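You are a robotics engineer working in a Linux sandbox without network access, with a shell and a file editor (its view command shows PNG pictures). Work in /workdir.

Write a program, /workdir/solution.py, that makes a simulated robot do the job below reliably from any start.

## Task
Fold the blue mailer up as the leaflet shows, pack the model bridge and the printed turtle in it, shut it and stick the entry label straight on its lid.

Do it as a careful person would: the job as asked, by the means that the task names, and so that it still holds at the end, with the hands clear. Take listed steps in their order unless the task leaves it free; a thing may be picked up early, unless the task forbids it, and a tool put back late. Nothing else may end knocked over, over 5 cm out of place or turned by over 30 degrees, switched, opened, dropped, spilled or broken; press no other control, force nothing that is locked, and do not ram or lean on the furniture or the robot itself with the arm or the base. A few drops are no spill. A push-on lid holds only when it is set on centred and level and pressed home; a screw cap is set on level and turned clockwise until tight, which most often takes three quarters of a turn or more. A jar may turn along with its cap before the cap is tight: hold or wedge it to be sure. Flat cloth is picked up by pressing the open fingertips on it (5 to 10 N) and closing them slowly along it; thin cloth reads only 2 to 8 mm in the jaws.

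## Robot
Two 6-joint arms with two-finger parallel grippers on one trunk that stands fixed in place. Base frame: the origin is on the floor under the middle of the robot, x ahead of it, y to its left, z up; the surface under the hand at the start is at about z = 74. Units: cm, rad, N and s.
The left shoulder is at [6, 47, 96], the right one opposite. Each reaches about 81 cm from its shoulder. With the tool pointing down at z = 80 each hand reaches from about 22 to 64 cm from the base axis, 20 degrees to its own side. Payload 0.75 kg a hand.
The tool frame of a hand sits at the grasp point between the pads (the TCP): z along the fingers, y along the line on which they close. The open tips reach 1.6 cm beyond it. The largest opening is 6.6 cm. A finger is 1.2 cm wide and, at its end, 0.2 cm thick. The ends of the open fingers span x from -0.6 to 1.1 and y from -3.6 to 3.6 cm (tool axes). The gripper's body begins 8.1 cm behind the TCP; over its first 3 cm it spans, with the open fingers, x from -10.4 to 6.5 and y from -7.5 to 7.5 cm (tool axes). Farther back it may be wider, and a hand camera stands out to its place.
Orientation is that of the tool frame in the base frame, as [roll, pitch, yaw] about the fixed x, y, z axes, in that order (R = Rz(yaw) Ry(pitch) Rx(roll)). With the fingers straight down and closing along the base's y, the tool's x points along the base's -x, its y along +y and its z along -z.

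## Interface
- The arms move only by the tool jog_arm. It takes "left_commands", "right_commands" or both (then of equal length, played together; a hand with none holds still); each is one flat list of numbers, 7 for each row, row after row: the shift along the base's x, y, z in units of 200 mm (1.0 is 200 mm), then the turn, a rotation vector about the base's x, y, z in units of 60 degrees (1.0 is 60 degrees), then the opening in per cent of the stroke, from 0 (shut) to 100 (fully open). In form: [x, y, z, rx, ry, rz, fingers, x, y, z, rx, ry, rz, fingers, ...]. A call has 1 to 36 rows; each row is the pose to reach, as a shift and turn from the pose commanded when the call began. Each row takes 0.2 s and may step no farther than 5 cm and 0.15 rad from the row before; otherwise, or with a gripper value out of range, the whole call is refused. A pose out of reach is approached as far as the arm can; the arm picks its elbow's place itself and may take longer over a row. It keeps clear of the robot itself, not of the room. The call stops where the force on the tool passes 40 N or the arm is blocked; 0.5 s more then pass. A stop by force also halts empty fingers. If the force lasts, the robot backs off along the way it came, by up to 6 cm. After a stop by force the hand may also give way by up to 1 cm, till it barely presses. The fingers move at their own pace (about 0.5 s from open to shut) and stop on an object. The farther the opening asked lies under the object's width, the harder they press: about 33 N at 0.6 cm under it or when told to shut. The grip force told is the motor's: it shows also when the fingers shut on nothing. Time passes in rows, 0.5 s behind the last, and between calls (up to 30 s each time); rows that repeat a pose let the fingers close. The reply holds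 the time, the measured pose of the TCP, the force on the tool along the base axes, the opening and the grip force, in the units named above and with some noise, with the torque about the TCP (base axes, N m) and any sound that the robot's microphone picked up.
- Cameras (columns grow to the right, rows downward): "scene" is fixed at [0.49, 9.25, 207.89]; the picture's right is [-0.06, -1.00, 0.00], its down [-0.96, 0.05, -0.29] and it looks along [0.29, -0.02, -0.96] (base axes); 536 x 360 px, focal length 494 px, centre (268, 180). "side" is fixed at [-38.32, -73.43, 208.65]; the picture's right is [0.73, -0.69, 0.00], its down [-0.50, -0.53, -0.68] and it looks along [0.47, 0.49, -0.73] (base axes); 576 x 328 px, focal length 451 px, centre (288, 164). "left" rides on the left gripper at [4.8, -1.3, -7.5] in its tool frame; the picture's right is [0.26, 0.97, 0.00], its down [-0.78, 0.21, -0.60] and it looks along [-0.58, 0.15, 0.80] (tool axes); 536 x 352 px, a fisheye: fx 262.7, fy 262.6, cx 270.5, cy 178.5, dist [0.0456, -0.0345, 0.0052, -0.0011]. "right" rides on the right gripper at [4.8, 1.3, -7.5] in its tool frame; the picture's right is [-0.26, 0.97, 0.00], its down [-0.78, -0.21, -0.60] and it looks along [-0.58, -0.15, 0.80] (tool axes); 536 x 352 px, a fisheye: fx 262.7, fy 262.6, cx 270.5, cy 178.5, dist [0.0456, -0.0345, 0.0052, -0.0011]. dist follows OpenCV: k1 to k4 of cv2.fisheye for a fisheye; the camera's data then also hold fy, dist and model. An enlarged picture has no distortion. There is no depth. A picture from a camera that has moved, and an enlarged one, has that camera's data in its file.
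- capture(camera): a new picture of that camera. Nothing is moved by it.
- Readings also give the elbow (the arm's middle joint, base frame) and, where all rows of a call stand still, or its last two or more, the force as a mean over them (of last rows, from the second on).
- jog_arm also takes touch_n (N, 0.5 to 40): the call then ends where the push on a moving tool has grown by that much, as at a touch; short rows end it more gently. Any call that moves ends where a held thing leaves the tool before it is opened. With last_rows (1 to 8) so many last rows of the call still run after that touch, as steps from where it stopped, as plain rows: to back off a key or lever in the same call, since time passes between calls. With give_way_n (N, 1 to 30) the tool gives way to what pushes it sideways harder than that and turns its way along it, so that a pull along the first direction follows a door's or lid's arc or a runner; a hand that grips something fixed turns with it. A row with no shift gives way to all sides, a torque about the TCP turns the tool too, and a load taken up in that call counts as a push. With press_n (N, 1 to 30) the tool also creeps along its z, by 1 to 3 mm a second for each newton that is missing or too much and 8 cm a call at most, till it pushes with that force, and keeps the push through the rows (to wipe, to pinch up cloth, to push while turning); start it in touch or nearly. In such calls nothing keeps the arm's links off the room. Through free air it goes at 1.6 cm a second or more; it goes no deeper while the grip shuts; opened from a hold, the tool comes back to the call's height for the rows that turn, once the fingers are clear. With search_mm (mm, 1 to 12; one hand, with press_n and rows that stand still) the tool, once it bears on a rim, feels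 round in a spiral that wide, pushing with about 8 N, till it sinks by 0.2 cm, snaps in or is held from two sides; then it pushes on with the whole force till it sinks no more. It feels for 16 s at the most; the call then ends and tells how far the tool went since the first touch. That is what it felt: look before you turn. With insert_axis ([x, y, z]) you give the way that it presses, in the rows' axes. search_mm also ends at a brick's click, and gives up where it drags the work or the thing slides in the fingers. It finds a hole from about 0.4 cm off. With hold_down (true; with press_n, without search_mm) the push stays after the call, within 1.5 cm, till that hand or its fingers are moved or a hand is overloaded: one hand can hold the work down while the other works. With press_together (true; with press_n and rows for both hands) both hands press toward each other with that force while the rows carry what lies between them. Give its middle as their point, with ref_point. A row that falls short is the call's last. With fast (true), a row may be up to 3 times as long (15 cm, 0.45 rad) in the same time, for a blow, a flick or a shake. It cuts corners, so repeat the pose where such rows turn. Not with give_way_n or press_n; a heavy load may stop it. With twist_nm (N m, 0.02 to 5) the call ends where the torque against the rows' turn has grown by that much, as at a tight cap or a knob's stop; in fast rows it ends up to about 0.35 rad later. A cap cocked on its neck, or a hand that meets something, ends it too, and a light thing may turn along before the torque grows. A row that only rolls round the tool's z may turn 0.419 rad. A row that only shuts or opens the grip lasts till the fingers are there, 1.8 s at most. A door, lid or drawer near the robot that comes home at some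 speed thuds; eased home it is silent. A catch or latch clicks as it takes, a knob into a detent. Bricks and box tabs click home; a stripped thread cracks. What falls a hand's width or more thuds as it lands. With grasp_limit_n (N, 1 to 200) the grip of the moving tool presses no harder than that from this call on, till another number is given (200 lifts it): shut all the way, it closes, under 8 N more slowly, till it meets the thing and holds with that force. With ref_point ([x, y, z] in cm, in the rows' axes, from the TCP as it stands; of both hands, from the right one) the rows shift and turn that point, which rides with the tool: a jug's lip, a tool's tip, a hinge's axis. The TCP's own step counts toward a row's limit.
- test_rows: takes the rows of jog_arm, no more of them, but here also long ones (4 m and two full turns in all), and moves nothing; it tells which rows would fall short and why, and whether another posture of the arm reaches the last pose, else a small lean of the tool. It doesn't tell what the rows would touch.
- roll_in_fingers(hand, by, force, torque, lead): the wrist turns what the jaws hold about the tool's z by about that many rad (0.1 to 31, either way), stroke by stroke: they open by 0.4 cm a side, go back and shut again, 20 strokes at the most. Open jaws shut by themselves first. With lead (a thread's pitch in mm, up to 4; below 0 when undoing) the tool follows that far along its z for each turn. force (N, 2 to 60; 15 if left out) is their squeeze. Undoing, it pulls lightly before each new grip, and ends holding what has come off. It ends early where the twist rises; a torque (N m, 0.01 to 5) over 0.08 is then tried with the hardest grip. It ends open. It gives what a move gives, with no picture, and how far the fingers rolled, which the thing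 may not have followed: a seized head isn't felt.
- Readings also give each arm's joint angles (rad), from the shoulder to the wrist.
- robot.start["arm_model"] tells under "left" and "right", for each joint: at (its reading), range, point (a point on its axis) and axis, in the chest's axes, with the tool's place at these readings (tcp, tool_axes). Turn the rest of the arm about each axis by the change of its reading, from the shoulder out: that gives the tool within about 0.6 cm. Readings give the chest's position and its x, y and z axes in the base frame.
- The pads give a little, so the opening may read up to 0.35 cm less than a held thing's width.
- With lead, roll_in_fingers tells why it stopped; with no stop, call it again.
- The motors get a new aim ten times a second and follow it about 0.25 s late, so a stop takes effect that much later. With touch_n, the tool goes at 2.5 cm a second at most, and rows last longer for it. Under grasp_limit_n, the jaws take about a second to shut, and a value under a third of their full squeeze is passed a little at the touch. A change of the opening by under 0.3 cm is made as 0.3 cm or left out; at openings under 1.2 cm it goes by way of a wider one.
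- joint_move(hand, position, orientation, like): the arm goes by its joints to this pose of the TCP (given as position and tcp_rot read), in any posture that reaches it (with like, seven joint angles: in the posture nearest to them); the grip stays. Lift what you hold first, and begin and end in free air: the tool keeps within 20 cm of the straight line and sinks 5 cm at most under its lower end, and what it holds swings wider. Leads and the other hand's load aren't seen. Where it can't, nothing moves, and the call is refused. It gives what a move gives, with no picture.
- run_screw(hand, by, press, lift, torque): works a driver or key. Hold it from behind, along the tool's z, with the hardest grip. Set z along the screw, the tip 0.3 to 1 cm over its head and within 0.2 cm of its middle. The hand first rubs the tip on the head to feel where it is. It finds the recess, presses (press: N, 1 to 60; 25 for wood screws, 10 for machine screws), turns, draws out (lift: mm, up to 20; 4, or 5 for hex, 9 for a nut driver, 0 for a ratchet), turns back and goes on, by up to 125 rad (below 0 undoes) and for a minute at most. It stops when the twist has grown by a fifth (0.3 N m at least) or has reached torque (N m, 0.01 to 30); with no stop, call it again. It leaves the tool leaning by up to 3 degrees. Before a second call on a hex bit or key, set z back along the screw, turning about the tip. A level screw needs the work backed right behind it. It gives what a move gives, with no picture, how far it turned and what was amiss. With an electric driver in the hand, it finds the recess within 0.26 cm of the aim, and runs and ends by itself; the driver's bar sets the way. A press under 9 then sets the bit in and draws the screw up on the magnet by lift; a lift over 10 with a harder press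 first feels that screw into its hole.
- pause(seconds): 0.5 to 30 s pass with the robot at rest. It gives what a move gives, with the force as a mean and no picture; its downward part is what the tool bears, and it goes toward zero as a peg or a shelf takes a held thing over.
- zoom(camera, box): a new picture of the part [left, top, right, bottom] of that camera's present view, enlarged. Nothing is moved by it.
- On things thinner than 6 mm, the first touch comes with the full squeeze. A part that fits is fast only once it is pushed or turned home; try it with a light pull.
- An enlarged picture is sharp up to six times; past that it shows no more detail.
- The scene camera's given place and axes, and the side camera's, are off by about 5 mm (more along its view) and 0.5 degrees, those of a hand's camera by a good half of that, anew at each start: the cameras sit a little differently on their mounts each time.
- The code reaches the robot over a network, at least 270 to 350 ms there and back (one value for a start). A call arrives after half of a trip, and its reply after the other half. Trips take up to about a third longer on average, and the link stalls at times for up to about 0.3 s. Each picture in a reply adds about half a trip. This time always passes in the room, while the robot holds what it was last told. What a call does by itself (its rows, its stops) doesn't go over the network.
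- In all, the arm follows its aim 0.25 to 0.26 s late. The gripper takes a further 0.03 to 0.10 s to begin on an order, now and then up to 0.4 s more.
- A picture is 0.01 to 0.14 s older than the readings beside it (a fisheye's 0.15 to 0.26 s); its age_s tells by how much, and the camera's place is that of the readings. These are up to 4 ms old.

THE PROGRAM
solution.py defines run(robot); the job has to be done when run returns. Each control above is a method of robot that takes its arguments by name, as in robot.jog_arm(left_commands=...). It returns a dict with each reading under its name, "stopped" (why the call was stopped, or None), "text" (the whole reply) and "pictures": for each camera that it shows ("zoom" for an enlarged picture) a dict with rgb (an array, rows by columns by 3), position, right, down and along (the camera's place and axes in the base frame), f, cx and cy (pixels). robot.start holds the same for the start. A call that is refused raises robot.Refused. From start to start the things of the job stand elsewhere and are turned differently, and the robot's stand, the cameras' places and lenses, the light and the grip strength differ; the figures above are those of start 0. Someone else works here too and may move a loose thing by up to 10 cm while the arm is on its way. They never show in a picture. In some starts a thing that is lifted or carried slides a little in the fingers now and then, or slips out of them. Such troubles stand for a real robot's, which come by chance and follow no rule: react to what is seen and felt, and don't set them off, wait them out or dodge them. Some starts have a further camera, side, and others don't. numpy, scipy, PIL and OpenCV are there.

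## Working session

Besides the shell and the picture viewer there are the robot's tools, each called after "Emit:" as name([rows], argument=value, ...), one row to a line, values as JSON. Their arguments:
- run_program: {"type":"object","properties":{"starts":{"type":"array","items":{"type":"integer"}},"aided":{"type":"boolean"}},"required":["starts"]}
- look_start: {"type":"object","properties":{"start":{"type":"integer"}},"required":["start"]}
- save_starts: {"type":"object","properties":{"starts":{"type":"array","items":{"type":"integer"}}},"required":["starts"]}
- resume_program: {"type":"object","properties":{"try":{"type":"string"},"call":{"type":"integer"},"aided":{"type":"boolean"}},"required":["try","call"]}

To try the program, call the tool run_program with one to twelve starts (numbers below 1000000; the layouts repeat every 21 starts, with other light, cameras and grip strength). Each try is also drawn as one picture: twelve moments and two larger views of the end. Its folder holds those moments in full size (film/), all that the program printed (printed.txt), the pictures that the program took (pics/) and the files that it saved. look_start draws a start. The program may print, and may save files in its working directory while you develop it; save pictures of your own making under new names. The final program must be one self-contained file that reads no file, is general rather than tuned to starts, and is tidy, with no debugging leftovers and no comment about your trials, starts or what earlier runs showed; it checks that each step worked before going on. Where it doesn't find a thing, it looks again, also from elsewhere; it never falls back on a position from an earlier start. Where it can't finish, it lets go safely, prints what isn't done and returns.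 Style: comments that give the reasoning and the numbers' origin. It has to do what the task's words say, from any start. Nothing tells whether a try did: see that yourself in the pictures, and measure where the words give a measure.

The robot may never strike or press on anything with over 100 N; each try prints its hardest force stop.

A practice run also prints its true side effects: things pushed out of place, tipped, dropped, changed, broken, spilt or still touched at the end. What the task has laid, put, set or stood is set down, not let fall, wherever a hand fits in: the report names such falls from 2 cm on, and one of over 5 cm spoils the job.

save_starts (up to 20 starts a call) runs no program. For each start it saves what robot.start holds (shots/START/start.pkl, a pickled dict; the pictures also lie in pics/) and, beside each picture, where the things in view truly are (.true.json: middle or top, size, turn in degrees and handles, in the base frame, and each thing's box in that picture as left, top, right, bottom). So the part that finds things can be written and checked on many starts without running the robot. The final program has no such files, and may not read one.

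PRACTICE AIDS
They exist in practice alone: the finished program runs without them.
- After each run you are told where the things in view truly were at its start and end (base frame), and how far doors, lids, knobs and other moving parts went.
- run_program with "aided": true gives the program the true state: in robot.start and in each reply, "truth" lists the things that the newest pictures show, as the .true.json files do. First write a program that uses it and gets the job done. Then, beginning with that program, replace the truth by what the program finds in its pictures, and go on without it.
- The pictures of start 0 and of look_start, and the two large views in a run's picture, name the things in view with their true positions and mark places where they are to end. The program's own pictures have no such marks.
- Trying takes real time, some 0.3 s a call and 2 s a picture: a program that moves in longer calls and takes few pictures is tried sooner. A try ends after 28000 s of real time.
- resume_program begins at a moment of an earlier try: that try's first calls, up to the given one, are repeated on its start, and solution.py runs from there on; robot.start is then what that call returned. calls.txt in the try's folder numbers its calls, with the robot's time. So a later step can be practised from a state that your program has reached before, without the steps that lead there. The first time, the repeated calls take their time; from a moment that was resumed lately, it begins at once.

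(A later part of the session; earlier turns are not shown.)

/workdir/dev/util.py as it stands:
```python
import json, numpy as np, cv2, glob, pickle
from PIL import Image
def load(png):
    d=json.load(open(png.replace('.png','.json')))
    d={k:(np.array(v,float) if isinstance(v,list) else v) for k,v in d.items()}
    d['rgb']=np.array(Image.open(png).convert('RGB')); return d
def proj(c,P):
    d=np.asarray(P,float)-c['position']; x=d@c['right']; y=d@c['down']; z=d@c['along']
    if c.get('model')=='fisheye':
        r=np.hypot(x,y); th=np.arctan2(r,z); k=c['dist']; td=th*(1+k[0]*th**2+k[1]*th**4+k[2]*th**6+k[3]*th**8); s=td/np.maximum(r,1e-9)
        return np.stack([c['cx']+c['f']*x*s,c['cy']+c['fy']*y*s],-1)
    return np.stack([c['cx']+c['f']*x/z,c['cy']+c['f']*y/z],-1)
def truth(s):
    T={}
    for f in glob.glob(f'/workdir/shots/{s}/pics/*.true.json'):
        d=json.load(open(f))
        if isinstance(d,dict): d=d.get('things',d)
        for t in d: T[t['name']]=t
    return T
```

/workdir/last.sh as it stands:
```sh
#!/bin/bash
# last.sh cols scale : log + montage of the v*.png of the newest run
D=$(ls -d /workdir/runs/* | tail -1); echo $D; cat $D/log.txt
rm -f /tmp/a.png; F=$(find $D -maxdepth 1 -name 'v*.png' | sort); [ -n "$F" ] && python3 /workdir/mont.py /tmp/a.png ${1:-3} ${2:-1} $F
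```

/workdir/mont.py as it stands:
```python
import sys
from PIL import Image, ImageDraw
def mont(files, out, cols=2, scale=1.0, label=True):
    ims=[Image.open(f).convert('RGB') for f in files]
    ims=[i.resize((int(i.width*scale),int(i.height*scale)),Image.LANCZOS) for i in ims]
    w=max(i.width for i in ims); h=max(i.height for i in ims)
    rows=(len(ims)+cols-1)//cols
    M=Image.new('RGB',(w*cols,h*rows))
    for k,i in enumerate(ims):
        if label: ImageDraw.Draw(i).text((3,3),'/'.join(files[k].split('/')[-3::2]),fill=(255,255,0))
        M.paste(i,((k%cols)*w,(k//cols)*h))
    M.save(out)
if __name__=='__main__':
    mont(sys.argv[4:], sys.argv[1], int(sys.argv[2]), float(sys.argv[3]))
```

```bash
cd /workdir && cat src/00_head.py src/10_motion.py src/20_mailer.py src/40_fold.py
```

```text
import cv2
import numpy as np
from scipy.optimize import least_squares
from scipy.spatial.transform import Rotation

HANDS = ("left", "right")
SIDE = {"left": -1, "right": 1}          # which end of the mailer a hand works at
OTHER = {"left": "right", "right": "left"}
TABLE_Z = 74.0
UP = np.array([0.0, 0.0, 1.0])


class Trouble(Exception):
    """A step cannot be done, or did not work."""


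class OutOfReach(Trouble):
    """An arm cannot take a pose."""


# ---------------------------------------------------------------- geometry

def unit(v):
    v = np.asarray(v, float)
    return v / np.linalg.norm(v, axis=-1, keepdims=True)


def sind(a):
    return np.sin(np.radians(a))


def cosd(a):
    return np.cos(np.radians(a))


def wrap(a, period=360.0):
    return (a + period / 2) % period - period / 2


def rx(a):
    c, s = cosd(a), sind(a)
    return np.array([[1, 0, 0], [0, c, -s], [0, s, c]])


def ry(a):
    c, s = cosd(a), sind(a)
    return np.array([[c, 0, s], [0, 1, 0], [-s, 0, c]])


def rz(a):
    c, s = cosd(a), sind(a)
    return np.array([[c, -s, 0], [s, c, 0], [0, 0, 1]])


def from_rotvec(v):
    return cv2.Rodrigues(np.asarray(v, float))[0]


def to_rotvec(R):
    return Rotation.from_matrix(R).as_rotvec()


class Frame:
    """A rigid placement: local points -> outer points."""

    def __init__(self, p=(0, 0, 0), R=None):
        self.p = np.array(p, float)
        self.R = np.eye(3) if R is None else R

    def __call__(self, points):
        return np.asarray(points, float) @ self.R.T + self.p

    def __matmul__(self, other):
        return Frame(self(other.p), self.R @ other.R)

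    def inv(self):
        return Frame(-self.R.T @ self.p, self.R.T)

    @property
    def yaw(self):
        return np.degrees(np.arctan2(self.R[1, 0], self.R[0, 0]))


# ---------------------------------------------------------------- the arms

OPEN = 6.6
TIP = np.array([0.25, 0.0, 1.6])          # middle of the fingers' ends, tool frame
POINT_DOWN = np.diag([-1.0, 1.0, -1.0])


def axes(camera, tilt=0.0, bank=0.0):
    """Tool axes for fingers that point down, with the hand camera toward azimuth `camera`.

    `tilt` leans the hand toward its camera, `bank` across that, toward azimuth `camera` - 90.
    """
    return rz(camera) @ rx(bank) @ ry(tilt) @ rz(180) @ POINT_DOWN


class Pose:
    """Where a hand is to be: the middle of its fingertips, its axes and its opening.

    With `finger`, `point` is the end of the finger that lies toward that direction.
    `force` is what the fingertips are to exert there.
    """

    def __init__(self, point, R, gap=0.0, finger=(0, 0, 0), force=(0, 0, 0)):
        self.p = np.asarray(point, float) - np.sign(R[:, 1] @ finger) * gap / 2 * R[:, 1]
        self.R = R
        self.gap = gap
        self.force = np.asarray(force, float)

    def mirrored(self):
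        flip = np.array([-1, 1, 1])
        return Pose(self.p * flip, flip[:, None] * self.R * [1, -1, 1], self.gap, force=self.force * flip)

    def placed(self, frame):
        return Pose(frame(self.p), frame.R @ self.R, self.gap, force=frame.R @ self.force)

    def pushing(self, force):
        return Pose(self.p, self.R, self.gap, force=force)

    def shifted(self, by):
        return Pose(self.p + by, self.R, self.gap)

    def raised(self, by):
        return self.shifted(by * UP)

    def backed(self, by):
        return self.shifted(-by * self.R[:, 2])

    def opened(self, gap):
        return Pose(self.p, self.R, gap)

    @property
    def tool(self):
        return Frame(self.p - self.R @ TIP, self.R)


class Arm:
    """Kinematics of one arm, with what makes it differ from its readings and commands."""

    JOINTS = [0, 1, 3, 4, 5, 6]                       # the third of the seven readings is a dummy
    TOOL = np.array([[0, 0, 1.0], [0, 1, 0], [-1, 0, 0]])   # tool axes in the last link's

    def __init__(self, hand, start):
        model = start["arm_model"][hand]
        points = np.array(model["point"]) + start["chest position"]
        self.hand = hand
        self.shoulder = points[1]
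        self.upper = np.linalg.norm(points[3] - points[1])
        self.fore = np.linalg.norm(points[5] - points[3])
        self.reach = np.linalg.norm(np.array(model["tcp"]) + start["chest position"] - points[5])
        self.crook = np.arccos((points[3] - points[1])[2] / self.upper) - model["at"][1]
        turn = np.sign(model["axis"][0][2])           # the left arm's three rolls count the other way
        self.sense = np.array([turn, 1, 1, turn, 1, turn])
        self.range = np.array(model["range"])[self.JOINTS]
        self.offsets = np.zeros(6)                    # true minus read joint angles
        self.mount = np.zeros(6)                      # the hand camera's shift (cm) and turn (rad)
        self.read(start)
        self.gap = self.read_gap
        self.goal = self.q.copy()                     # read angles that the last move aimed at
        self.push = np.zeros(3)                       # and the force that it was to exert
        self.drag = np.zeros(6)                       # side of the friction band of each joint
        # The hands start pointing straight down and hang below their command.
        self.command = Frame([*self.tool_read.p[:2], self.tool_read.p[2] + 0.65], POINT_DOWN)

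    def read(self, reply):
        self.tool_read = Frame(reply[self.hand + "_position"],
                               Rotation.from_euler("xyz", reply[self.hand + "_tcp_rot"]).as_matrix())
        self.q = np.array(reply[self.hand + "_joint angles"])[self.JOINTS]
        self.read_gap = reply[self.hand + "_finger_gap"]
        self.force = np.array(reply[self.hand + "_wrist_force"])

    def links(self, q):
        """Elbow, wrist and tool axes at the joint angles q."""
        a = np.degrees(q * self.sense)
        waist = rz(a[0])
        elbow = self.shoulder + waist @ ry(a[1] + np.degrees(self.crook)) @ (self.upper * UP)
        fore = waist @ ry(a[1] + a[2] - 90)
        return elbow, elbow + self.fore * fore[:, 0], fore @ rx(a[3]) @ ry(a[4]) @ rx(a[5]) @ self.TOOL

    def forward(self, q):
        _, wrist, R = self.links(q)
        return Frame(wrist + self.reach * R[:, 2], R)

    def place_wrist(self, wrist):
        """The first three joint angles, elbow up."""
        d = wrist - self.shoulder
        far = np.linalg.norm(d)
        if not 15 < far < self.upper + self.fore - 0.7:
            raise OutOfReach(f"the {self.hand} arm does not reach {np.round(wrist)}")
        lift = np.arccos((self.upper ** 2 + far ** 2 - self.fore ** 2) / (2 * self.upper * far))
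        bend = np.arccos((far ** 2 - self.upper ** 2 - self.fore ** 2) / (2 * self.upper * self.fore))
        return np.array([np.arctan2(d[1], d[0]) * self.sense[0],
                         np.arccos(d[2] / far) - lift - self.crook, bend + self.crook])

    def inverse(self, tool):
        """Joint angles for a tool frame, with the elbow up and the wrist bent down."""
        q = self.place_wrist(tool.p - self.reach * tool.R[:, 2])
        a = np.degrees(q)
        W = (rz(a[0] * self.sense[0]) @ ry(a[1] + a[2] - 90)).T @ tool.R @ self.TOOL.T
        wrist = [np.arctan2(W[1, 0], -W[2, 0]), np.arccos(np.clip(W[0, 0], -1, 1)), np.arctan2(W[0, 1], W[0, 2])]
        return np.r_[q, wrist * self.sense[3:]]

    def angles_for(self, pose):
        """Read joint angles at which the hand truly has this pose."""
        q = self.inverse(pose.tool) - self.offsets
        # A straight wrist is singular: its two rolls would spin.
        if q[4] < 0.1 or np.any(q < self.range[:, 0] + 0.06) or np.any(q > self.range[:, 1] - 0.06):
            raise OutOfReach(f"the {self.hand} arm's joints do not allow {np.round(pose.p)}: {np.round(q, 2)}")
        return q

    def pose_at(self, q, gap):
        tool = self.forward(q + self.offsets)
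        return Pose(tool(TIP), tool.R, gap)

    @property
    def pose(self):
        """Where the hand truly is."""
        return self.pose_at(self.q, self.read_gap)

    @property
    def target(self):
        """Where the hand was last sent."""
        return self.pose_at(self.goal, self.gap)

    def load(self, q):
        """Gravity's moments (N m) on the joints, from rough link masses (kg)."""
        elbow, wrist, R = self.links(q)
        out = rz(np.degrees(q[0] * self.sense[0]))[:, 0]
        e, w, t = (elbow - self.shoulder) @ out, (wrist - elbow) @ out, R[:, 2] @ out
        at_elbow = 0.0981 * (1.64 * w + 10.0 * t)
        return np.array([0, at_elbow + 0.0981 * 2.79 * e, at_elbow, 0, 0, 0])

    def sag(self, q):
        """How far the joints rest beyond their command (fitted: rad per N m)."""
        return self.load(q) * [0, 0.002, 0.0011, 0, 0, 0]

    def band(self, q):
        """How far friction makes each joint trail its command (fitted; it grows with load)."""
        return ([2, 2.5, 4, 3.4, 3.8, 3] + np.abs(self.load(q)) * [0, 1.2, 0.8, 0, 0, 0]) / 1000

    def give(self, q, force):
        """How far each joint's command has to lead for the fingertips to exert a force.

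        The waist is by far the softest joint, so a plain push beyond a surface would
        come out askew. Measured: 3 mm/N across the arm, 0.5 along it and 0.85 downward.
        """
        if not force.any():
            return np.zeros(6)
        here = self.forward(q)(TIP)
        levers = np.array([self.forward(q + d)(TIP) - here for d in 1e-4 * np.eye(6)]) / 1e-2
        return levers @ force * [0.0125, 0.0029, 0.0033, 0.016, 0.003, 0]

    def between(self, q0, pose, step, swing, least=1):
        """Joint angles, one set a row, that take the fingertips straight to a pose.

        With `swing` the wrist joints go evenly to their new angles, which keeps a large
        turn off the straight wrist and the roll's end stops; else the tool turns evenly.
        """
        first = self.pose_at(q0, pose.gap)
        q1 = self.angles_for(pose)
        turn = to_rotvec(pose.R @ first.R.T)
        spin = np.abs(q1 - q0).max() / 0.12 if swing else np.abs(q1 - q0).max() / 0.3
        count = int(np.ceil(max(1, least, np.linalg.norm(pose.p - first.p) / step, np.linalg.norm(turn) / 0.09, spin)))
        path = []
        for t in np.arange(1, count + 1) / count:
            point = first.p + t * (pose.p - first.p)
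            if swing:
                q = q0 + t * (q1 - q0)
                q[:3] = least_squares(lambda a: self.pose_at(np.r_[a, q[3:]], 0).p - point, q[:3], method="lm").x
            else:
                q = self.angles_for(Pose(point, from_rotvec(t * turn) @ first.R))
            if np.abs(q - (path[-1] if path else q0)).max() > 0.8:
                raise OutOfReach(f"the {self.hand} wrist would flip on the way to {np.round(pose.p)}")
            path.append(q)
        return path

    def plan(self, poses, step, swing):
        """Commands, one a row, that make up for sag and friction on the way through poses."""
        rows = []
        q0, drag, last, before = self.goal, self.drag, self.command, self.push
        for pose in poses:
            ramp = int(np.ceil(np.linalg.norm(pose.force - before) / 5))
            if pose.force.any():
                path = self.between(q0, pose, step, swing, ramp)
                ramp = len(path)
            else:                                     # stop pushing before leaving, or the work is dragged
                path = [q0] * ramp + self.between(q0, pose, step, swing)
            for i, q in enumerate(path, 1):
                push = pose.force if i >= ramp else before + (pose.force - before) * i / ramp
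                # A joint that moves by 2 mrad has to be pulled from the far edge of its band.
                drag = np.clip(drag + (q - q0) / 0.001, -1, 1)
                command = self.forward(q - self.sag(q) + drag * self.band(q) + self.give(q, push))
                turn = to_rotvec(command.R @ last.R.T)
                parts = int(max(np.linalg.norm(turn) / 0.145, np.linalg.norm(command.p - last.p) / 4.8)) + 1
                for t in np.arange(1, parts + 1) / parts:
                    rows.append((Frame(last.p + t * (command.p - last.p), from_rotvec(t * turn) @ last.R),
                                 pose.gap, q, drag, push))
                q0, last = q, command
            before = pose.force
        return rows


class Rig:
    """The robot, moved by true poses of its fingertips."""

    def __init__(self, robot):
        self.robot = robot
        self.arms = {hand: Arm(hand, robot.start) for hand in HANDS}
        self.heard = ""

    def __getitem__(self, hand):
        return self.arms[hand]

    def take(self, reply):
        for arm in self.arms.values():
            arm.read(reply)
        self.heard += " ".join(line for line in reply["text"].split("\n")
                               if not line.startswith(("left_", "right_", "chest", "clock", "left joints", "right joints", "stops so")))

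    def move(self, paths, frame=None, step=1.0, swing=False, rest=0, free=False, **options):
        """Take each named hand through its poses; `step` is cm a row.

        `free` says that the hands end in free air, where any miss is an error in the
        command that we keep track of, and is learnt from. Returns whether the move ran through.
        """
        plans = {}
        for hand, poses in paths.items():
            poses = [poses] if isinstance(poses, Pose) else poses
            plans[hand] = self[hand].plan([p.placed(frame) if frame else p for p in poses], step, swing)
        count = max(map(len, plans.values())) + rest
        for first in range(0, count, 36):
            orders = {}
            for hand, rows in plans.items():
                arm, numbers = self[hand], []
                for i in range(first, min(first + 36, count)):
                    command, gap, q, drag, push = rows[min(i, len(rows) - 1)]
                    numbers += [*(command.p - arm.command.p) / 20,
                                *to_rotvec(command.R @ arm.command.R.T) / np.radians(60),
                                np.clip(100 * gap / OPEN, 0, 100)]
                orders[hand + "_commands"] = [float(n) for n in numbers]
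                arm.command, arm.gap, arm.goal, arm.drag, arm.push = command, gap, q, drag, push
            reply = self.robot.jog_arm(**orders, **options)
            self.take(reply)
            if reply["stopped"] or "out of reach" in reply["text"]:
                for hand in plans:
                    arm = self[hand]
                    arm.command, arm.goal = arm.forward(arm.q - arm.sag(arm.q)), arm.q.copy()
                    arm.push = np.zeros(3)
                return False
        if free:
            for hand in plans:
                arm = self[hand]
                arm.command.p += 0.5 * np.clip(arm.pose.p - arm.target.p, -1.5, 1.5)
        return True


# ---------------------------------------------------------------- the mailer
# Mailer frame: u to the right, v toward the lid, z up, origin under the middle of the
# floor. All sizes were measured on enlarged pictures of the flat blank.

CARD = 0.28                               # thickness; the creases lie at half of it
HALF_U, HALF_V, WALL = 8.83, 4.65, 5.7    # floor's half sizes, height of the walls
EAR_U, EAR_END = 8.49, 12.7
TOP_U, INNER_U, INNER_END = 14.53, 15.2, 20.7
LID_V, TUCK_V, TUCK_END = 10.35, 19.3, 24.45
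WING_U, WING_END = 7.73, 12.5


def both_halves(half):
    return half + [(-u, v) for u, v in half[::-1]]


def list_panels():
    """Name: parent, direction from the crease to the free end, crease's place, outline."""
    panels = {
        "floor": (None, 0, 0, both_halves([(HALF_U, -HALF_V), (HALF_U, HALF_V)])),
        "front wall": ("floor", -90, HALF_V, both_halves([(EAR_U, -LID_V), (EAR_U, -HALF_V)])),
        "back wall": ("floor", 90, HALF_V, both_halves([(EAR_U, HALF_V), (EAR_U, LID_V)])),
        "lid": ("back wall", 90, LID_V, both_halves([(WING_U, LID_V), (WING_U, TUCK_V)])),
        "tuck flap": ("lid", 90, TUCK_V, both_halves([(7.25, TUCK_V), (7.25, 22.45), (6.98, 23.45),
                                                     (6.25, 24.18), (5.25, TUCK_END)]))}
    ear = [(EAR_U, 5.0), (EAR_END, 5.0), (EAR_END, 8.55), (10.3, 10.05), (EAR_U, 10.1)]
    for hand, s in SIDE.items():
        for name, parent, crease, outline in (
                ("front ear", "front wall", EAR_U, [(u, -v) for u, v in ear[::-1]]),
                ("back ear", "back wall", EAR_U, ear),
                ("outer wall", "floor", HALF_U, [(HALF_U, -4.75), (TOP_U, -4.75), (TOP_U, 4.75), (HALF_U, 4.75)]),
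                ("wall top", hand + " outer wall", TOP_U,
                 [(TOP_U, -4.35), (INNER_U, -4.35), (INNER_U, 4.35), (TOP_U, 4.35)]),
                ("inner wall", hand + " wall top", INNER_U,
                 [(INNER_U, -4.33), (INNER_END, -4.05), (INNER_END, 4.05), (INNER_U, 4.33)]),
                ("lid wing", "lid", WING_U, [(WING_U, 10.6), (8.6, 10.8), (10, 11.6), (11.4, 12.9),
                                             (WING_END, 14.4), (WING_END, 17.0), (WING_U, 18.65)])):
            panels[f"{hand} {name}"] = (parent, 90 - 90 * s, crease, [(s * u, v) for u, v in outline[::s]])
    return panels


PANELS = list_panels()


class Mailer:
    """Where the mailer lies and how far each crease is folded (degrees)."""

    def __init__(self, frame, folds=None):
        self.frame = frame
        self.folds = {**dict.fromkeys(PANELS, 0.0), **(folds or {})}

    def folded(self, folds):
        return Mailer(self.frame, {**self.folds, **folds})

    def panel(self, name):
        """Takes points of the flat blank to where this panel has them, in the mailer frame."""
        parent, direction, crease, _ = PANELS[name]
        if parent is None:
            return Frame()
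        R = rz(direction) @ ry(-self.folds[name]) @ rz(-direction)
        pivot = rz(direction) @ (crease, 0, CARD / 2)
        return self.panel(parent) @ Frame(pivot - R @ pivot, R)

    def corners(self, name, z=CARD / 2):
        """A panel's outline in the base frame."""
        return (self.frame @ self.panel(name))([(u, v, z) for u, v in PANELS[name][3]])


# ---------------------------------------------------------------- folding

U, V = np.array([1.0, 0, 0]), np.array([0, 1.0, 0])


def outside(folds, panel, u, v):
    """A point of a panel's outer face and the face's normal, with the creases at `folds`."""
    place = Mailer(Frame(), folds).panel(panel)
    return place((u, v, 0)), -place.R[:, 2]


def against(point, normal, R, depth, force):
    """Shut fingers that bear on a face with their flank, `depth` behind their ends."""
    half_sizes = np.array([0.6 + 0.4 * depth, 0.2 + 0.44 * depth])
    middle = point + normal * (half_sizes @ np.abs(normal @ R[:, :2]))
    return Pose(middle + depth * R[:, 2], R, force=-force * normal)
```

```bash
cd /workdir && cat dev/dev.py dev/e.py dev/e_side.py dev/e_back2.py
```

```text
import pickle, base64, zlib, time
from PIL import Image
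np.set_printoptions(suppress=True,precision=2,linewidth=200)
def _proj(c,P):
    d=np.asarray(P,float)-c['position']; x=d@c['right']; y=d@c['down']; z=d@c['along']
    return np.stack([c['cx']+c['f']*x/z,c['cy']+c['f']*y/z],-1)
LOG=open('log.txt','w',buffering=1)
def log(*a): print(*a,file=LOG)
class Dev:
    def __init__(s,rig):
        s.rig=rig; s.r=rig.robot; s.n=0; s.T={}; s.cams=dict(s.r.start.get('pictures',{}))
        for c in('scene','side'):
            if c not in s.cams:
                try: s.cams[c]=s.r.capture(camera=c)['pictures'][c]
                except Exception: pass
    def truth(s,tag='',cams=('scene',)):
        seen={}
        for c in cams:
            for t in s.r.capture(camera=c).get('truth',[]): s.T[t['name']]=t; seen[t['name']]=t
        if 'blue mailer' not in s.T: return
        m=s.T['blue mailer']
        log('  T',tag,m['centre'],m['yaw'],'tilt',m['tilt'],' '.join(''.join(w[0] for w in n.split()[2:])+'=%.0f'%t['now'] for n,t in sorted(seen.items()) if 'now' in t and abs(t['now'])>.5))
        return Frame([*m['centre'][:2],74],rz(m['yaw']))
    def ang(s,n): return s.T['blue mailer '+n]['now']
    def go(s,F,quiet=False,left=None,right=None,**kw):
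        P={h:p for h,p in(('left',left),('right',right)) if p is not None}
        ok=s.rig.move(P,F,**kw)
        if s.rig.heard.strip(): log('  !!',s.rig.heard); s.rig.heard=''
        if not quiet: log(' | '.join('%s %s err %s F %s g%.1f'%(h[0],np.round(F.inv()(s.rig[h].target.p),1),F.R.T@(s.rig[h].pose.p-s.rig[h].target.p),np.round(F.R.T@s.rig[h].force).astype(int),s.rig[h].read_gap) for h in P))
    def look(s,P,size=30,cams=('side',)):
        for cn in cams:
            if cn in HANDS: im=s.r.capture(camera=cn)['pictures'][cn]['rgb']
            elif cn not in s.cams: continue
            else:
                c=s.cams[cn]; u,v=_proj(c,P); hw=size/2*c['f']/((P-c['position'])@c['along'])
                im=s.r.zoom(camera=cn,box=[int(u-hw),int(v-hw*.67),int(u+hw),int(v+hw*.67)])['pictures']['zoom']['rgb']
            Image.fromarray(im).save('v%02d_%s.png'%(s.n,cn)); s.n+=1


class Counter:
    def __init__(s,robot,n=0): s._r=robot; s.n=n
    def __getattr__(s,k):
        f=getattr(s._r,k)
        if k in('start','Refused') or not callable(f): return f
        def g(**kw):
            s.n+=1; return f(**kw)
        return g
class _P(pickle.Pickler):
    def persistent_id(s,o):
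        if isinstance(o,Counter): return 'robot'
        if isinstance(o,type) and globals().get(o.__name__) is o and o.__module__==Counter.__module__: return o.__name__
def mark(name,robot,obj):
    with open('state_%s.pkl'%name,'wb') as f: f.write(b'%d\n'%robot.n); _P(f).dump(obj)
    log('== mark',name,robot.n)
def restore(robot):
    import io
    f=io.BytesIO(zlib.decompress(base64.b64decode(RESUME))); robot.n=int(f.readline())
    u=pickle.Unpickler(f); u.persistent_load=lambda k: robot if k=='robot' else globals()[k]
    return u.load()

OFFS={19:([0.13,-0.41,0.42,0.52,-0.65,-3.08],[1.08,-0.47,0.73,-1.9,-1.93,-0.78]),10:([0.35,-0.58,0.94,0.65,-2.26,-1.62],[1.45,-1.21,1.58,-1.25,-3.9,2.96]),12:([0.24,-0.38,0.49,-0.49,-0.65,-0.35],[0.31,-0.37,0.78,-0.42,-1.57,-2.01])}
def tipzoom(d,h,finger=0,hw=45):
    rig=d.rig; robot=d.r
    c=robot.capture(camera=h)['pictures'][h]
    dd=rig[h].tool_read(TIP+np.array([0,finger*rig[h].gap/2,0]))-c['position']; x,y,z=dd@c['right'],dd@c['down'],dd@c['along']; u,v=c['cx']+c['f']*x/z,c['cy']+c['f']*y/z
    Image.fromarray(robot.zoom(camera=h,box=[int(u-hw),int(v-hw*.66),int(u+hw),int(v+hw*.66)])['pictures']['zoom']['rgb']).save('v%02d.png'%d.n); d.n+=1
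def lean(inward,back,side):
    """closing axis along `inward` (azimuth), fingers leaning `back` toward inward and `side` to the left of it"""
    return rz(inward)@ry(-back)@rx(side)@POINT_DOWN
DRY=globals().get('DRY',False); SHOTS=[]
def show(rig,F,folds,pic=False,lim=.3):
    """dry run only: list hand-card contacts for the assumed folds"""
    if not DRY: return
    M=mailer_hulls(Mailer(F,folds)); H={h:arm_hulls(rig[h],rig[h].goal,rig[h].gap) for h in HANDS}
    print('  show',list(folds.values())[:3],*[(h[0],nearest(H[h],M,lim)) for h in HANDS])
    if pic: SHOTS.append(draw(F,[(M,(60,100,230)),(H['left'],(230,60,60)),(H['right'],(40,180,60))],px=260))
def aim(azimuth, tilt, roll=0.0): return rz(azimuth) @ ry(-tilt) @ POINT_DOWN @ rz(roll)
def mir(P): return P.mirrored() if isinstance(P,Pose) else [p.mirrored() for p in P]
def W(**k):
    names={''.join(w[0] for w in n.split()):n for n in PANELS}; names['lid']='lid'
    return {names[a]:v for a,v in k.items()}
def far(d,F,tag='',at=(0,12,8)):
    """truth for lid parts: zoom on them"""
    c=d.cams['scene']; u,v=_proj(c,F(at)); seen={}
    for t in d.r.zoom(camera='scene',box=[int(u-45),int(v-30),int(u+45),int(v+30)]).get('truth',[]): d.T[t['name']]=t; seen[t['name']]=t
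    m=d.T['blue mailer']
    log('  Z',tag,m['centre'],m['yaw'],m['tilt'],' '.join(''.join(w[0] for w in n.split()[2:])+'=%.0f'%t['now'] for n,t in sorted(seen.items()) if 'now' in t and abs(t['now'])>.5))
def run(robot):
    robot=Counter(robot); rig=restore(robot); d=Dev(rig); F=d.truth()
    at=lambda h: rig[h].target.placed(F.inv())
    S=W(fw=16,bw=78,lid=-40,rbe=-18,lbe=-18)
    def push(a,f=8,r=4.5):
        P,n=outside(W(fw=a),'front wall',5,-4.65-r); return Pose(P,axes(0,np.interp(a,[40,90],[14,24]),np.interp(a,[60,130],[30,15])),3.5,-V,-f*n)
    Hd=Pose((4,2.9,.5),axes(90,-4,10))
    d.go(F,left=[at('left').raised(4),mir(push(10,0,7.5).raised(2))],right=at('right').raised(6),step=2,swing=True,quiet=True)
    d.go(F,left=mir(push(10,0,7.5)),right=[Hd.shifted((8,-2,12)),Hd.raised(8)],step=2,swing=True,free=True,rest=1)
    d.go(F,left=mir(push(3,0,6.5)),right=[Hd,Hd.pushing((0,0,-28))],step=.8)
    d.go(F,left=mir([push(8,0,4.8)]+[push(a,min(a/4,8)) for a in range(20,91,10)]),step=.6); d.truth()
    if not DRY and d.ang('front wall')<60: return
    d.go(F,left=mir([push(a,np.interp(a,[135,150],[8,16])) for a in range(100,151,10)]),step=.6); d.truth()
    d.go(F,left=mir([push(a,0) for a in range(140,60,-15)]+[push(65,0).raised(4)]),quiet=True); F=d.truth('released'); S.update(W(fw=86,rfe=-23,lfe=-23))
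    mark('walls',robot,rig)
    He=Pose((6.5,0,.7),axes(0,35),4.4)
    d.go(F,left=mir(He.raised(7)),right=[Hd.raised(8),Pose((13,-3,9),axes(0,28))],step=2,swing=True,free=True,rest=1)
    d.go(F,left=mir([He,He.pushing((0,0,-25))]),step=.8); d.truth()
    def ear(end,e,f=4):
        name='front' if end<0 else 'back'; R=axes(0,np.interp(e,[0,120],[34,24] if end<0 else [46,18]),np.interp(e,[60,140],[0,10+10*end]))
        P,n=outside({name+' wall':84 if end<0 else np.interp(e,[60,140],[84,68]),f'right {name} ear':e},f'right {name} ear',EAR_U+3.0,end*7.8)
        if end>0: return against(P,n,R,1.,f)
        P=P+U*np.clip(2*n[0],0,1)+V*end*.65*np.clip(3*n[1]*end,0,1)+R[:,2]
        return Pose(P,R,max(0,5.4-end*P[1]) if e>40 else 0,-end*V,-f*n)
    for end in(-1,1):
        k='rfe' if end<0 else 'rbe'
        s=ear(end,-45,0).shifted((1,0,0)); d.go(F,right=[s.shifted((4,0,7)),s.shifted((3,0,0)),s],step=1.5,quiet=True); show(rig,F,S)
        for es in ((-20,0,20,40),(60,75,90),(110,125,140,150,158)):
            d.go(F,right=[ear(end,e) for e in es],step=.6); d.truth(); show(rig,F,{**S,**W(**{k:es[-1]})})
        d.go(F,right=[ear(end,e,0) for e in (140,115,90,70)]+[ear(end,70,0).shifted((2,0,6))],quiet=True); F=d.truth('released'); S.update(W(**{k:90}))
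    d.look(F((6,0,2)),24,('side','right'))
    mark('ears',robot,rig)
def run(robot):
    robot=Counter(robot); rig=restore(robot); d=Dev(rig); F=d.truth()
    up=lambda h,z: rig[h].target.placed(F.inv()).raised(z)
    Hd=Pose((5.5,.5,.6),axes(0,35),2)
    d.go(F,left=up('left',4),right=[up('right',1),up('right',1).backed(10),Pose((16,0,9),axes(0,20))],quiet=True)
    d.go(F,left=mir(Hd.raised(8)),right=Pose((13,-9,8),axes(90,0,20)),swing=True,step=2,free=True,rest=1)
    d.go(F,left=mir([Hd,Hd.pushing((0,0,-22))]))
    ear=lambda e,f=3: against(*outside({'front wall':88,'right front ear':e},'right front ear',EAR_U+3.0,-8.6),axes(90,0,np.interp(e,[0,120],[20,0])),1.5,f)
    d.go(F,right=[ear(-40,0).raised(5),ear(-40,0)])
    for e in (30,90,130,155):
        d.go(F,right=[ear(x) for x in (e-(40 if e<100 else 12),e)],step=.7); d.truth(); show(rig,F,{'front wall':88,'right front ear':e},e in(90,155))
    d.go(F,right=[ear(x,0) for x in (130,105,80,60)]+[ear(60,0).raised(5)],quiet=True); F=d.truth('released')
    d.look(F((8,0,2)),24,('side',)); mark('ear',robot,rig)
    R=axes(90,0,9); arc=lambda a,r=11.87: Pose((HALF_U+r*cosd(a),-2.2,.1+r*sind(a)),R,3.5,U)
    d.go(F,right=[arc(0,12.6).raised(7),arc(0,12.6).raised(1.5)],step=2,free=True,rest=1)
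    d.go(F,right=[arc(0,12.6),arc(0).pushing((-2,0,-3)),arc(0).pushing((-9,0,-4))],step=.4)
    for a in (20,45):
        d.go(F,right=[arc(x).pushing(ry(-x)@(-9,0,min(.2*x,2))) for x in range(a-20,a+1,5)],step=.7); d.truth()
    d.go(F,right=[arc(45,15)],quiet=True); F=d.truth('released')
    if not DRY and d.ang('right outer wall')<8: return
    mark('side',robot,rig)
    rise=lambda a,f=2: against(*outside({'right outer wall':a},'right inner wall',20.2,0),ry(np.interp(a,[30,90],[40,15]))@axes(np.interp(a,[30,90],[20,80])),1.5,f)
    R=ry(40)@axes(20)
    d.go(F,right=[Pose((24,0,8),R),Pose((23,0,1),R),Pose((20.3,0,1),R)],step=1.5)
    for a in (30,60,90):
        d.go(F,right=[rise(a-10),rise(a)]); d.truth(); show(rig,F,{'front wall':88,'right front ear':90,'right outer wall':a},a==30)
    def roll(p,f=6):
        P,n=outside({'right outer wall':90,'right wall top':p/2,'right inner wall':p/2},'right inner wall',19.4,0)
        return Pose(P+n*np.interp(p,[0,90],[.5,0]),axes(90,0,np.interp(p,[0,60],[15,0])),max(0,np.interp(p,[90,150],[9.5,9.0])-P[0]),-U,force=-f*n*[p<90,0,1])
    for p in (30,60,90,120,150,180):
        d.go(F,right=[roll(p-15),roll(p)],step=.5); d.truth(); show(rig,F,{'front wall':88,'right front ear':90,'right outer wall':90,'right wall top':p/2,'right inner wall':p/2},p==120)
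        if p in(90,180): d.look(F((8,0,2)),24,('side','right'))
    mark('rolled',robot,rig)
    d.go(F,right=roll(180).opened(0),rest=3,grasp_limit_n=20); d.truth('squeezed')
    d.go(F,right=roll(180).opened(4),rest=3); d.truth('open')
    d.go(F,right=roll(180).opened(4).raised(9)); d.truth('away'); d.look(F((8,0,2)),24,('right',))
    mark('wall',robot,rig)
def run(robot):
    robot=Counter(robot); rig=restore(robot); d=Dev(rig); F=d.truth()
    wa=lambda a: np.interp(a,[-15,30,90],[35,25,0])
    def wing(a,lid=0,gap=0,u=8.8,f=0,down=0,w=None):
        T=Mailer(Frame(),W(bw=a,lid=lid,rlw=wa(a+lid) if w is None else w)).panel('right lid wing')
        return Pose(T((u,15.5,.14)),T.R@axes(-90,0,-90),gap,force=rx(a)@(0,-down,f))
    H0=Pose((4,0,.5),axes(0,14,28)); Hd=Pose((-1,-1.3,.5),axes(0,10,35))
    d.go(F,left=mir([H0.raised(3),Hd.raised(3),Hd,Hd.pushing((0,0,-28))]),step=1); F=d.truth()
    def do(*P,at=(0,6,4)):
        d.go(F,right=[wing(a,l,**k) for a,l,k in P]); far(d,F,at=at); a,l,_=P[-1]; show(rig,F,W(bw=a,lid=l,rlw=wa(a+l),fw=16),lim=.8)
    do(*[(x,0,dict(f=3)) for x in range(40,81,10)])
    do(*[(80,x,dict(f=12,down=3)) for x in (-15,-30,-45)])
    do(*[(80,x,dict(f=12,down=3)) for x in (-60,-75,-90)])
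    do(*[(x,l,dict(f=9,down=3)) for x,l in ((85,-70),(95,-50),(110,-45),(125,-45))])
    do(*[(x,85-x,dict(f=f)) for x,f in ((135,11),(143,15),(150,17))],at=(0,1,2))
    d.look(F((4,4,4)),40,('side',))
    do(*[(x,-42,{}) for x in (130,115,100,86)])
    d.go(F,right=[wing(86,-42,w=0),wing(86,-42,6,w=0)],rest=3)
    d.go(F,right=wing(86,-42,6,u=15,w=0)); far(d,F,'released'); d.truth()
    mark('back',robot,rig)
```

Emit:
resume_program(try="038_start12", call=89, aided=true)

```text
start 12: the program ran to its end; ended at 233 s after 34 calls; force stops 0; side effects: cp box is still touched; picture: runs/039_start12/film.png
truly, at the start (base frame, cm): blue mailer middle [38.9, 7.0, 74.1], turned -106.0 degrees; model bridge middle [53.2, 34.7, 74.9], turned 105.0 degrees; blue mailer inside top [39.3, 6.9, 74.3], turned -106.0 degrees; printed turtle middle [43.7, 44.1, 74.8], turned 39.0 degrees; entry label middle [61.0, -20.6, 81.5], turned -99.0 degrees; blue mailer left inner wall middle [43.9, 24.3, 74.1], turned to -0.0 degrees (shut 90.0, open 0.0); blue mailer left wall top middle [43.1, 21.3, 74.1], turned to -0.0 degrees (shut 90.0, open 0.0); blue mailer left front ear middle [34.8, 19.1, 74.1], turned to -0.0 degrees (shut 90.0, open 0.0); blue mailer right front ear middle [28.9, -1.0, 74.1], turned to -0.0 degrees (shut 90.0, open 0.0); blue mailer left outer wall middle [42.2, 18.2, 74.1], turned to -0.0 degrees (shut 90.0, open 0.0); blue mailer right outer wall middle [35.6, -4.2, 74.1], turned to -0.0 degrees (shut 90.0, open 0.0); blue mailer right wall top middle [34.7, -7.3, 74.1], turned to -0.0 degrees (shut 90.0, open 0.0); blue mailer right inner wall middle [33.9, -10.3, 74.1], turned to -0.0 degrees (shut 90.0, open 0.0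); blue mailer front wall middle [31.7, 9.1, 74.1], turned to 0.0 degrees (shut 90.0, open 0.0); blue mailer right back ear middle [43.0, -5.1, 74.1], turned to 0.0 degrees (shut 90.0, open 0.0); blue mailer left back ear middle [48.9, 15.0, 74.1], turned to 0.0 degrees (shut 90.0, open 0.0)
truly, at the end (base frame, cm): blue mailer middle [41.8, 0.4, 74.1], turned -92.0 degrees; model bridge middle [53.2, 34.7, 74.9], turned 105.0 degrees; blue mailer inside top [42.2, 0.4, 74.3], turned -92.0 degrees; printed turtle middle [43.7, 44.1, 74.8], turned 39.0 degrees; entry label middle [61.0, -20.6, 81.5], turned -99.0 degrees; blue mailer left outer wall middle [42.2, 12.1, 74.2], turned to 0.0 degrees (shut 90.0, open 0.0); blue mailer left front ear middle [36.4, 11.0, 76.7], turned to -18.8 degrees (shut 90.0, open 0.0); blue mailer left back ear middle [48.3, 10.6, 76.4], turned to -17.6 degrees (shut 90.0, open 0.0); blue mailer left wall top middle [42.3, 15.3, 74.2], turned to -0.0 degrees (shut 90.0, open 0.0); blue mailer right back ear middle [45.3, -8.3, 77.4], turned to 86.8 degrees (shut 90.0, open 0.0); blue mailer front wall middle [36.7, 0.6, 76.9], turned to 80.6 degrees (shut 90.0, open 0.0); blue mailer right lid wing middle [52.2, -9.6, 81.7], turned to 9.1 degrees (shut 90.0, open 0.0); blue mailer back wall middle [47.5, 0.3, 76.8], turned to 68.5 degrees (shut 90.0, open 0.0); blue mailer right front ear middle [38.5, -7.9, 77.1], turned to 92.2 degrees (shut 90.0, open 0.0); blue mailer right outer wall middle [41.5, -11.3, 74.2], turned to 0.0 degrees (shut 90.0, open 0.0); blue mailer right wall top middle [41.4, -14.5, 74.2], turned to -0.0 degrees (shut 90.0, open 0.0)
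truly, parts that move: blue mailer left inner wall turns from 90 (shut) to 0 (open) degrees: -0 at the start, -0 to -0 on the way, 0 at the end; blue mailer left wall top turns from 90 (shut) to 0 (open) degrees: -0 at the start, -0 to -0 on the way, -0 at the end; blue mailer left front ear turns from 90 (shut) to 0 (open) degrees: -0 at the start, -29.1 to 0.9 on the way, -18.8 at the end; blue mailer right front ear turns from 90 (shut) to 0 (open) degrees: -0 at the start, -29.1 to 170.3 on the way, 92.2 at the end; blue mailer left outer wall turns from 90 (shut) to 0 (open) degrees: -0 at the start, -0 to 1.6 on the way, 0 at the end; blue mailer right outer wall turns from 90 (shut) to 0 (open) degrees: -0 at the start, -0 to 0.8 on the way, 0 at the end; blue mailer right wall top turns from 90 (shut) to 0 (open) degrees: -0 at the start, -0 to -0 on the way, -0 at the end; blue mailer right inner wall turns from 90 (shut) to 0 (open) degrees: -0 at the start, -0 to -0 on the way, 0 at the end
```

```bash
cd /workdir && ./last.sh 3 1
```

```text
/workdir/runs/039_start12
  T  [41.5, 0.5, 74.1] -90.0 tilt 0 bw=78 fw=16 lfe=1 l=-40 rbe=-18 rlw=9
l [ -5.  -10.5   2.2] err [ 0.1  -0.07  0.1 ] F [-4 -1  2] g3.5 | r [4.  2.9 8.5] err [0.06 0.13 0.07] F [ 8 -7 -1] g0.0
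l [-5.  -9.6  1.2] err [0.01 0.04 0.04] F [-5 -3  4] g3.5 | r [4.  2.9 0.5] err [ 0.17 -0.06 -0.16] F [-3  3 26] g0.0
l [-5.  -3.2  5.3] err [-0.32  0.61  0.08] F [-4 -8  2] g3.6
  T  [41.8, 0.5, 74.1] -92.0 tilt 0 bw=76 fw=91 lbe=-18 lfe=1 l=-41 rbe=-18 rlw=9
l [-5.   0.9  3. ] err [-0.34  0.21  0.46] F [ -9 -13  22] g3.6
  T  [41.8, 0.5, 74.1] -92.0 tilt 0 bw=76 fw=148 lbe=-18 lfe=-29 l=-41 rbe=-18 rfe=-29
  T released [41.8, 0.5, 74.1] -92.0 tilt 0 bw=76 fw=80 lfe=-19 l=-41 rbe=-18 rfe=-19 rlw=9
== mark walls 100
l [-6.5  0.   7.7] err [-0.2   0.09 -0.02] F [-4 -6  2] g4.4 | r [13. -3.  9.] err [-0.06 -0.07 -0.04] F [-5  7 -3] g0.0
l [-6.5  0.   0.7] err [-0.13  0.19  0.07] F [-3 -2 23] g4.4
  T  [41.8, 0.4, 74.1] -92.0 tilt 0 bw=76 fw=80 lbe=-18 lfe=-19 rfe=-19
r [11.4 -3.8  2.6] err [-0.09  0.09  0.19] F [ 4 -6  3] g0.0
  T  [41.8, 0.4, 74.1] -92.0 tilt 0 bw=76 fw=90 lbe=-18 lfe=-19 rbe=-18 rfe=34
r [ 9.2 -3.7  2.7] err [-0.22 -0.26  0.17] F [ 5 -4  2] g3.4
  T  [41.8, 0.4, 74.1] -92.0 tilt 0 bw=76 fw=79 lbe=-18 lfe=-19 rbe=-18 rfe=96
r [ 6.1 -4.6  2.5] err [-0.4  -0.85 -0.23] F [ 5 -4  4] g1.7
  T  [41.8, 0.4, 74.1] -92.0 tilt 0 bw=76 fw=71 lbe=-18 lfe=-19 rfe=170
  T released [41.8, 0.4, 74.1] -92.0 tilt 0 bw=76 fw=81 lbe=-18 lfe=-19 rfe=92
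r [11.   4.   2.6] err [-0.6  -0.53 -0.01] F [-3  9 -5] g0.0
  T  [41.8, 0.4, 74.1] -92.0 tilt 0 bw=86 lbe=-18 lfe=-19 rbe=51 rfe=92 rlw=9
r [9.1 2.5 2.9] err [-0.55 -0.5   0.08] F [ 0  0 -4] g0.0
  T  [41.8, 0.4, 74.1] -92.0 tilt 0 bw=76 fw=81 lbe=-18 lfe=-19 rbe=99 rfe=92 rlw=9
r [5.7 4.5 2.8] err [0.18 0.22 0.04] F [ 6 -7  2] g0.0
  T  [41.8, 0.4, 74.1] -92.0 tilt 0 bw=68 fw=81 lbe=-18 lfe=-19 l=-42 rbe=163 rfe=92 rlw=9
  T released [41.8, 0.4, 74.1] -92.0 tilt 0 bw=68 fw=81 lbe=-18 lfe=-19 rbe=87 rfe=92 rlw=9
== mark ears 123
```

View /tmp/a.png

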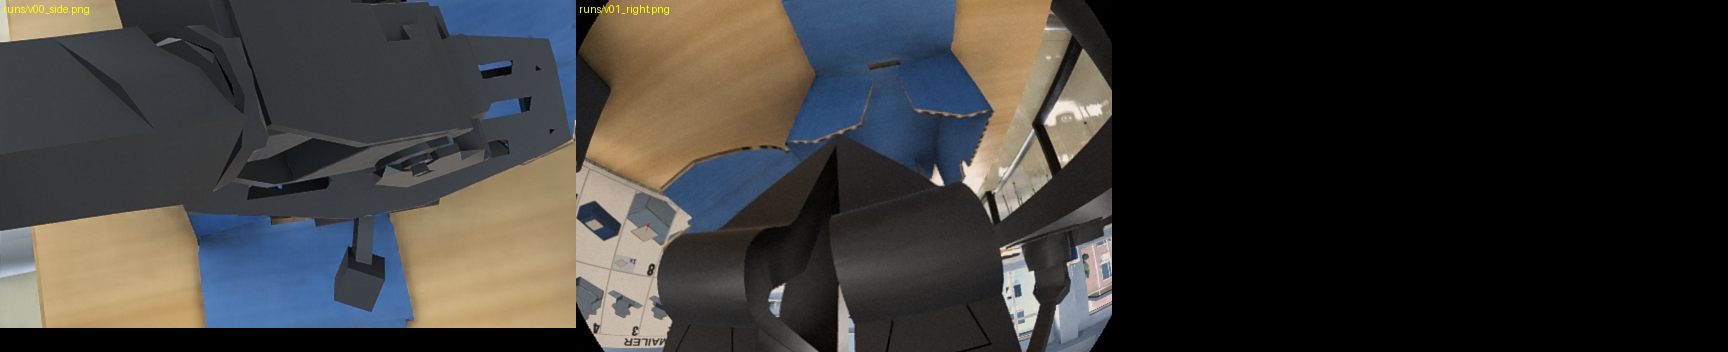

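```bash
cd /workdir && cp dev/e.py dev/e_ears.py
cat dev/dry.py dev/clear.py dev/des.py
```

```text
# dry.py START [x y yaw]: run solution.py with a perfect robot; report reach faults, hand-hand and hand-table clearances
import sys,pickle,runpy,os,numpy as np
sys.path.insert(0,'/workdir/dev')
import util
os.makedirs('/tmp/dry',exist_ok=True); os.chdir('/tmp/dry')
st=int(sys.argv[1]); G={'__name__':'sol','DRY':True}; exec(compile(open('/workdir/solution.py').read(),'/workdir/solution.py','exec'),G); exec(open('/workdir/dev/clear.py').read(),G)
S=pickle.load(open(f'/workdir/shots/{st}/start.pkl','rb')); T=list(util.truth(st).values())
if len(sys.argv)>2:
    m=[t for t in T if t['name']=='blue mailer'][0]; m['centre'][:2]=map(float,sys.argv[2:4]); m['yaw']=float(sys.argv[4])
class R:
    start=S
    class Refused(Exception): pass
    def __getattr__(s,k): return lambda **kw: {**S,'truth':T,'pictures':{**S['pictures'],'zoom':S['pictures']['scene']}}
def take(self,reply):
    for a in self.arms.values(): a.q=a.goal.copy(); a.read_gap=a.gap
G['Rig'].take=take
_plan=G['Arm'].plan; _move=G['Rig'].move; rows={}; total=[0]
def plan(self,*a,**k):
    r=_plan(self,*a,**k); rows[self.hand]=r; return r
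PLAT={'platform':G['hull'](G['_box']((-20,18.2),(-70,70),(60,80.5)))}
def move(self,*a,**k):
    rows.clear(); r=_move(self,*a,**k); n=max(map(len,rows.values())); bad={}; total[0]+=n*.2+.9
    for i in sorted({*range(0,n,2),n-1}):
        H={h:G['arm_hulls'](arm,*((lambda x:(x[2],x[1]))(rows[h][min(i,len(rows[h])-1)]) if h in rows else (arm.goal,arm.gap))) for h,arm in self.arms.items()}
        L=G['nearest'](H['left'],H['right'],1.2)+[(round(float(v[2][:,2].min()-74),1),h+' '+p,'table') for h in H for p,v in H[h].items() if 'fing' not in p and v[2][:,2].min()<75.2]+[x for h in H for x in G['nearest'](H[h],PLAT,1.5)]
        for d,a_,b in L: bad[a_,b]=min(bad.get((a_,b),(9,0)),(d,i))
    if bad:
        f=sys._getframe(1)
        while f.f_code.co_name in('go','move'): f=f.f_back
        print('line',f.f_lineno,open('/workdir/solution.py').read().split('\n')[f.f_lineno-1].strip()[:50],'|',', '.join('%s/%s %.1f@%d/%d'%(*k_,*v,n) for k_,v in sorted(bad.items(),key=lambda x:x[1])[:3]))
    return r
G['Arm'].plan=plan; G['Rig'].move=move
try: G['run'](R()); print('dry ok %.0f s'%total[0])
except Exception as e:
    import traceback; print(''.join(traceback.format_tb(e.__traceback__)[1:3])[:700],repr(e)); sys.exit(1)
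finally:
    if G.get('SHOTS'):
        from PIL import Image
        I=G['SHOTS']; I+=[I[0]*0]*(len(I)%2); Image.fromarray(np.vstack([np.hstack(I[i:i+2]) for i in range(0,len(I),2)])).save('/tmp/a.png')
# design-time clearance checks / drawing (exec'd after src)
from scipy.spatial import ConvexHull
import itertools
def _box(x,y,z): return np.array(list(itertools.product(x,y,z)),float)
def hand_parts(hand,gap):
    P={}
    for s in(1,-1):
        y=s*gap/2
        P['fing%+d'%s]=np.r_[_box((-.35,.85),(y,y+.2*s),(1.62,)),_box((-3.05,3.05),(y,y+2.9*s),(-4.5,))]
        P['carr%+d'%s]=_box((-3.05,3.05),(y,y+2.9*s),(-4.5,-7.5))
    P['rail']=_box((-3.3,2.8),(-7.5,7.5),(-10.3,-7.7)); P['dummy']=_box((-11.6,-3),(-2.3,2.3),(-13.8,-9.2))
    y=1.3*SIDE[hand]; P['cam']=_box((3,6.5),(y-2,y+2),(-10.5,-6.8)); P['wrist']=_box((-3.5,3.5),(-3.5,3.5),(-23,-10))
    return P
def hull(V):
    h=ConvexHull(V); E={tuple(sorted((s[i],s[j]))) for s in h.simplices for i,j in((0,1),(1,2),(0,2))}
    return np.unique(h.equations.round(6),axis=0),np.concatenate([np.linspace(V[a],V[b],int(np.linalg.norm(V[a]-V[b])/.25)+2) for a,b in E]),V
def dist(A,B):
    c=np.linalg.norm(A[2].mean(0)-B[2].mean(0))-sum(np.linalg.norm(X[2]-X[2].mean(0),axis=1).max() for X in(A,B))
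    if c>3: return c
    return min((X[1]@Y[0][:,:3].T+Y[0][:,3]).max(1).min() for X,Y in((A,B),(B,A)))
def arm_hulls(arm,q,gap):
    T=arm.forward(q+arm.offsets); H={k:hull(T(v)) for k,v in hand_parts(arm.hand,gap).items()}
    e,w,_=arm.links(q+arm.offsets); a=unit(w-e); b=unit(np.cross(a,UP)); c=np.cross(a,b)
    H['fore']=hull(np.array([p+3.2*(i*b+j*c) for p in(e,w) for i in(1,-1) for j in(1,-1)]))
    return H
def mailer_hulls(M): return {n:hull(np.r_[M.corners(n,0),M.corners(n,CARD)]) for n in PANELS}
def nearest(A,B,lim=1.):
    return sorted((round(float(d),1),a,b) for a in A for b in B for d in[dist(A[a],B[b])] if d<lim)
def draw(F,groups,centre=(0,0,6),half=22,px=330):
    ims=[]
    for R in(np.array([[1,0,0],[0,-1,0],[0,0,1.]]),np.array([[1,0,0],[0,0,-1],[0,-1,0.]]),np.array([[0,1,0],[0,0,-1],[1,0,0.]])):
        im=np.full((px,px,3),255,np.uint8); L=[]
        for H,col in groups:
            for h in H.values(): P=(F.inv()(h[2])-centre)@R.T; L.append((P[:,2].mean(),P,col))
        for _,P,col in sorted(L,key=lambda a:a[0]):
            c=cv2.convexHull(((P[:,:2]/half+1)*px/2*8).astype(np.int32)); o=im.copy(); cv2.fillPoly(o,[c],col,cv2.LINE_AA,3); im=cv2.addWeighted(im,.6,o,.4,0); cv2.polylines(im,[c],True,tuple(int(x*.5) for x in col),1,cv2.LINE_AA,3)
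        ims.append(im)
    return np.hstack(ims)
# design sandbox: from des import *
import glob,pickle,itertools
for f in sorted(glob.glob('/workdir/src/*.py'))+['/workdir/dev/clear.py']: exec(compile(open(f).read(),f,'exec'))
np.set_printoptions(suppress=True,precision=2,linewidth=200)
S=pickle.load(open('/workdir/shots/12/start.pkl','rb')); ARM={h:Arm(h,S) for h in HANDS}
F0=Frame((41.5,0,74),rz(-90))
PLAT={'platform':hull(_box((-20,18.2),(-70,70),(60,80.5)))}
def W(**k):
    names={''.join(w[0] for w in n.split()):n for n in PANELS}; names['lid']='lid'
    return {names[a]:v for a,v in k.items()}
def H(pose,hand='right',F=F0):
    p=(pose if hand=='right' else pose.mirrored()).placed(F); q=ARM[hand].angles_for(p); return arm_hulls(ARM[hand],q,p.gap),q
def gaps(pose,folds,skip=(),other=None,F=F0,lim=2.5):
    h,q=H(pose,F=F); M={k:v for k,v in mailer_hulls(Mailer(F,folds)).items()}
    L=[x for x in nearest(h,{**M,**PLAT},lim) if not('fing' in x[1] and any(s in x[2] for s in skip))]
    L+=[(round(float(v[2][:,2].min()-74),1),p,'table') for p,v in h.items() if 'fing' not in p]
    if other is not None: L+=[(d,a,'O'+b) for d,a,b in nearest(h,H(other,'left',F)[0],lim)]
    return sorted(L),q
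def pic(items,out='/tmp/a.png',F=F0,px=260):
    from PIL import Image
    I=[draw(F,[(mailer_hulls(Mailer(F,f)),(60,100,230)),(H(r,F=F)[0],(40,180,60))]+([(H(l,'left',F)[0],(230,60,60))] if l else []),px=px) for r,l,f in items]
    I+=[I[0]*0]*(len(I)%2); Image.fromarray(np.vstack([np.hstack(I[i:i+2]) for i in range(0,len(I),2)])).save(out)
def search(fn,grid,top=6):
    out=[]
    for g in itertools.product(*grid):
        try: r=[gaps(*a) for a in fn(*g)]
        except OutOfReach: continue
        out.append((min(x[0][0] for x in r),g,round(min(x[1][4] for x in r),2),round(max(abs(x[1][5]) for x in r),2)))
    for o in sorted(out,reverse=True)[:top]: print(*o)
```

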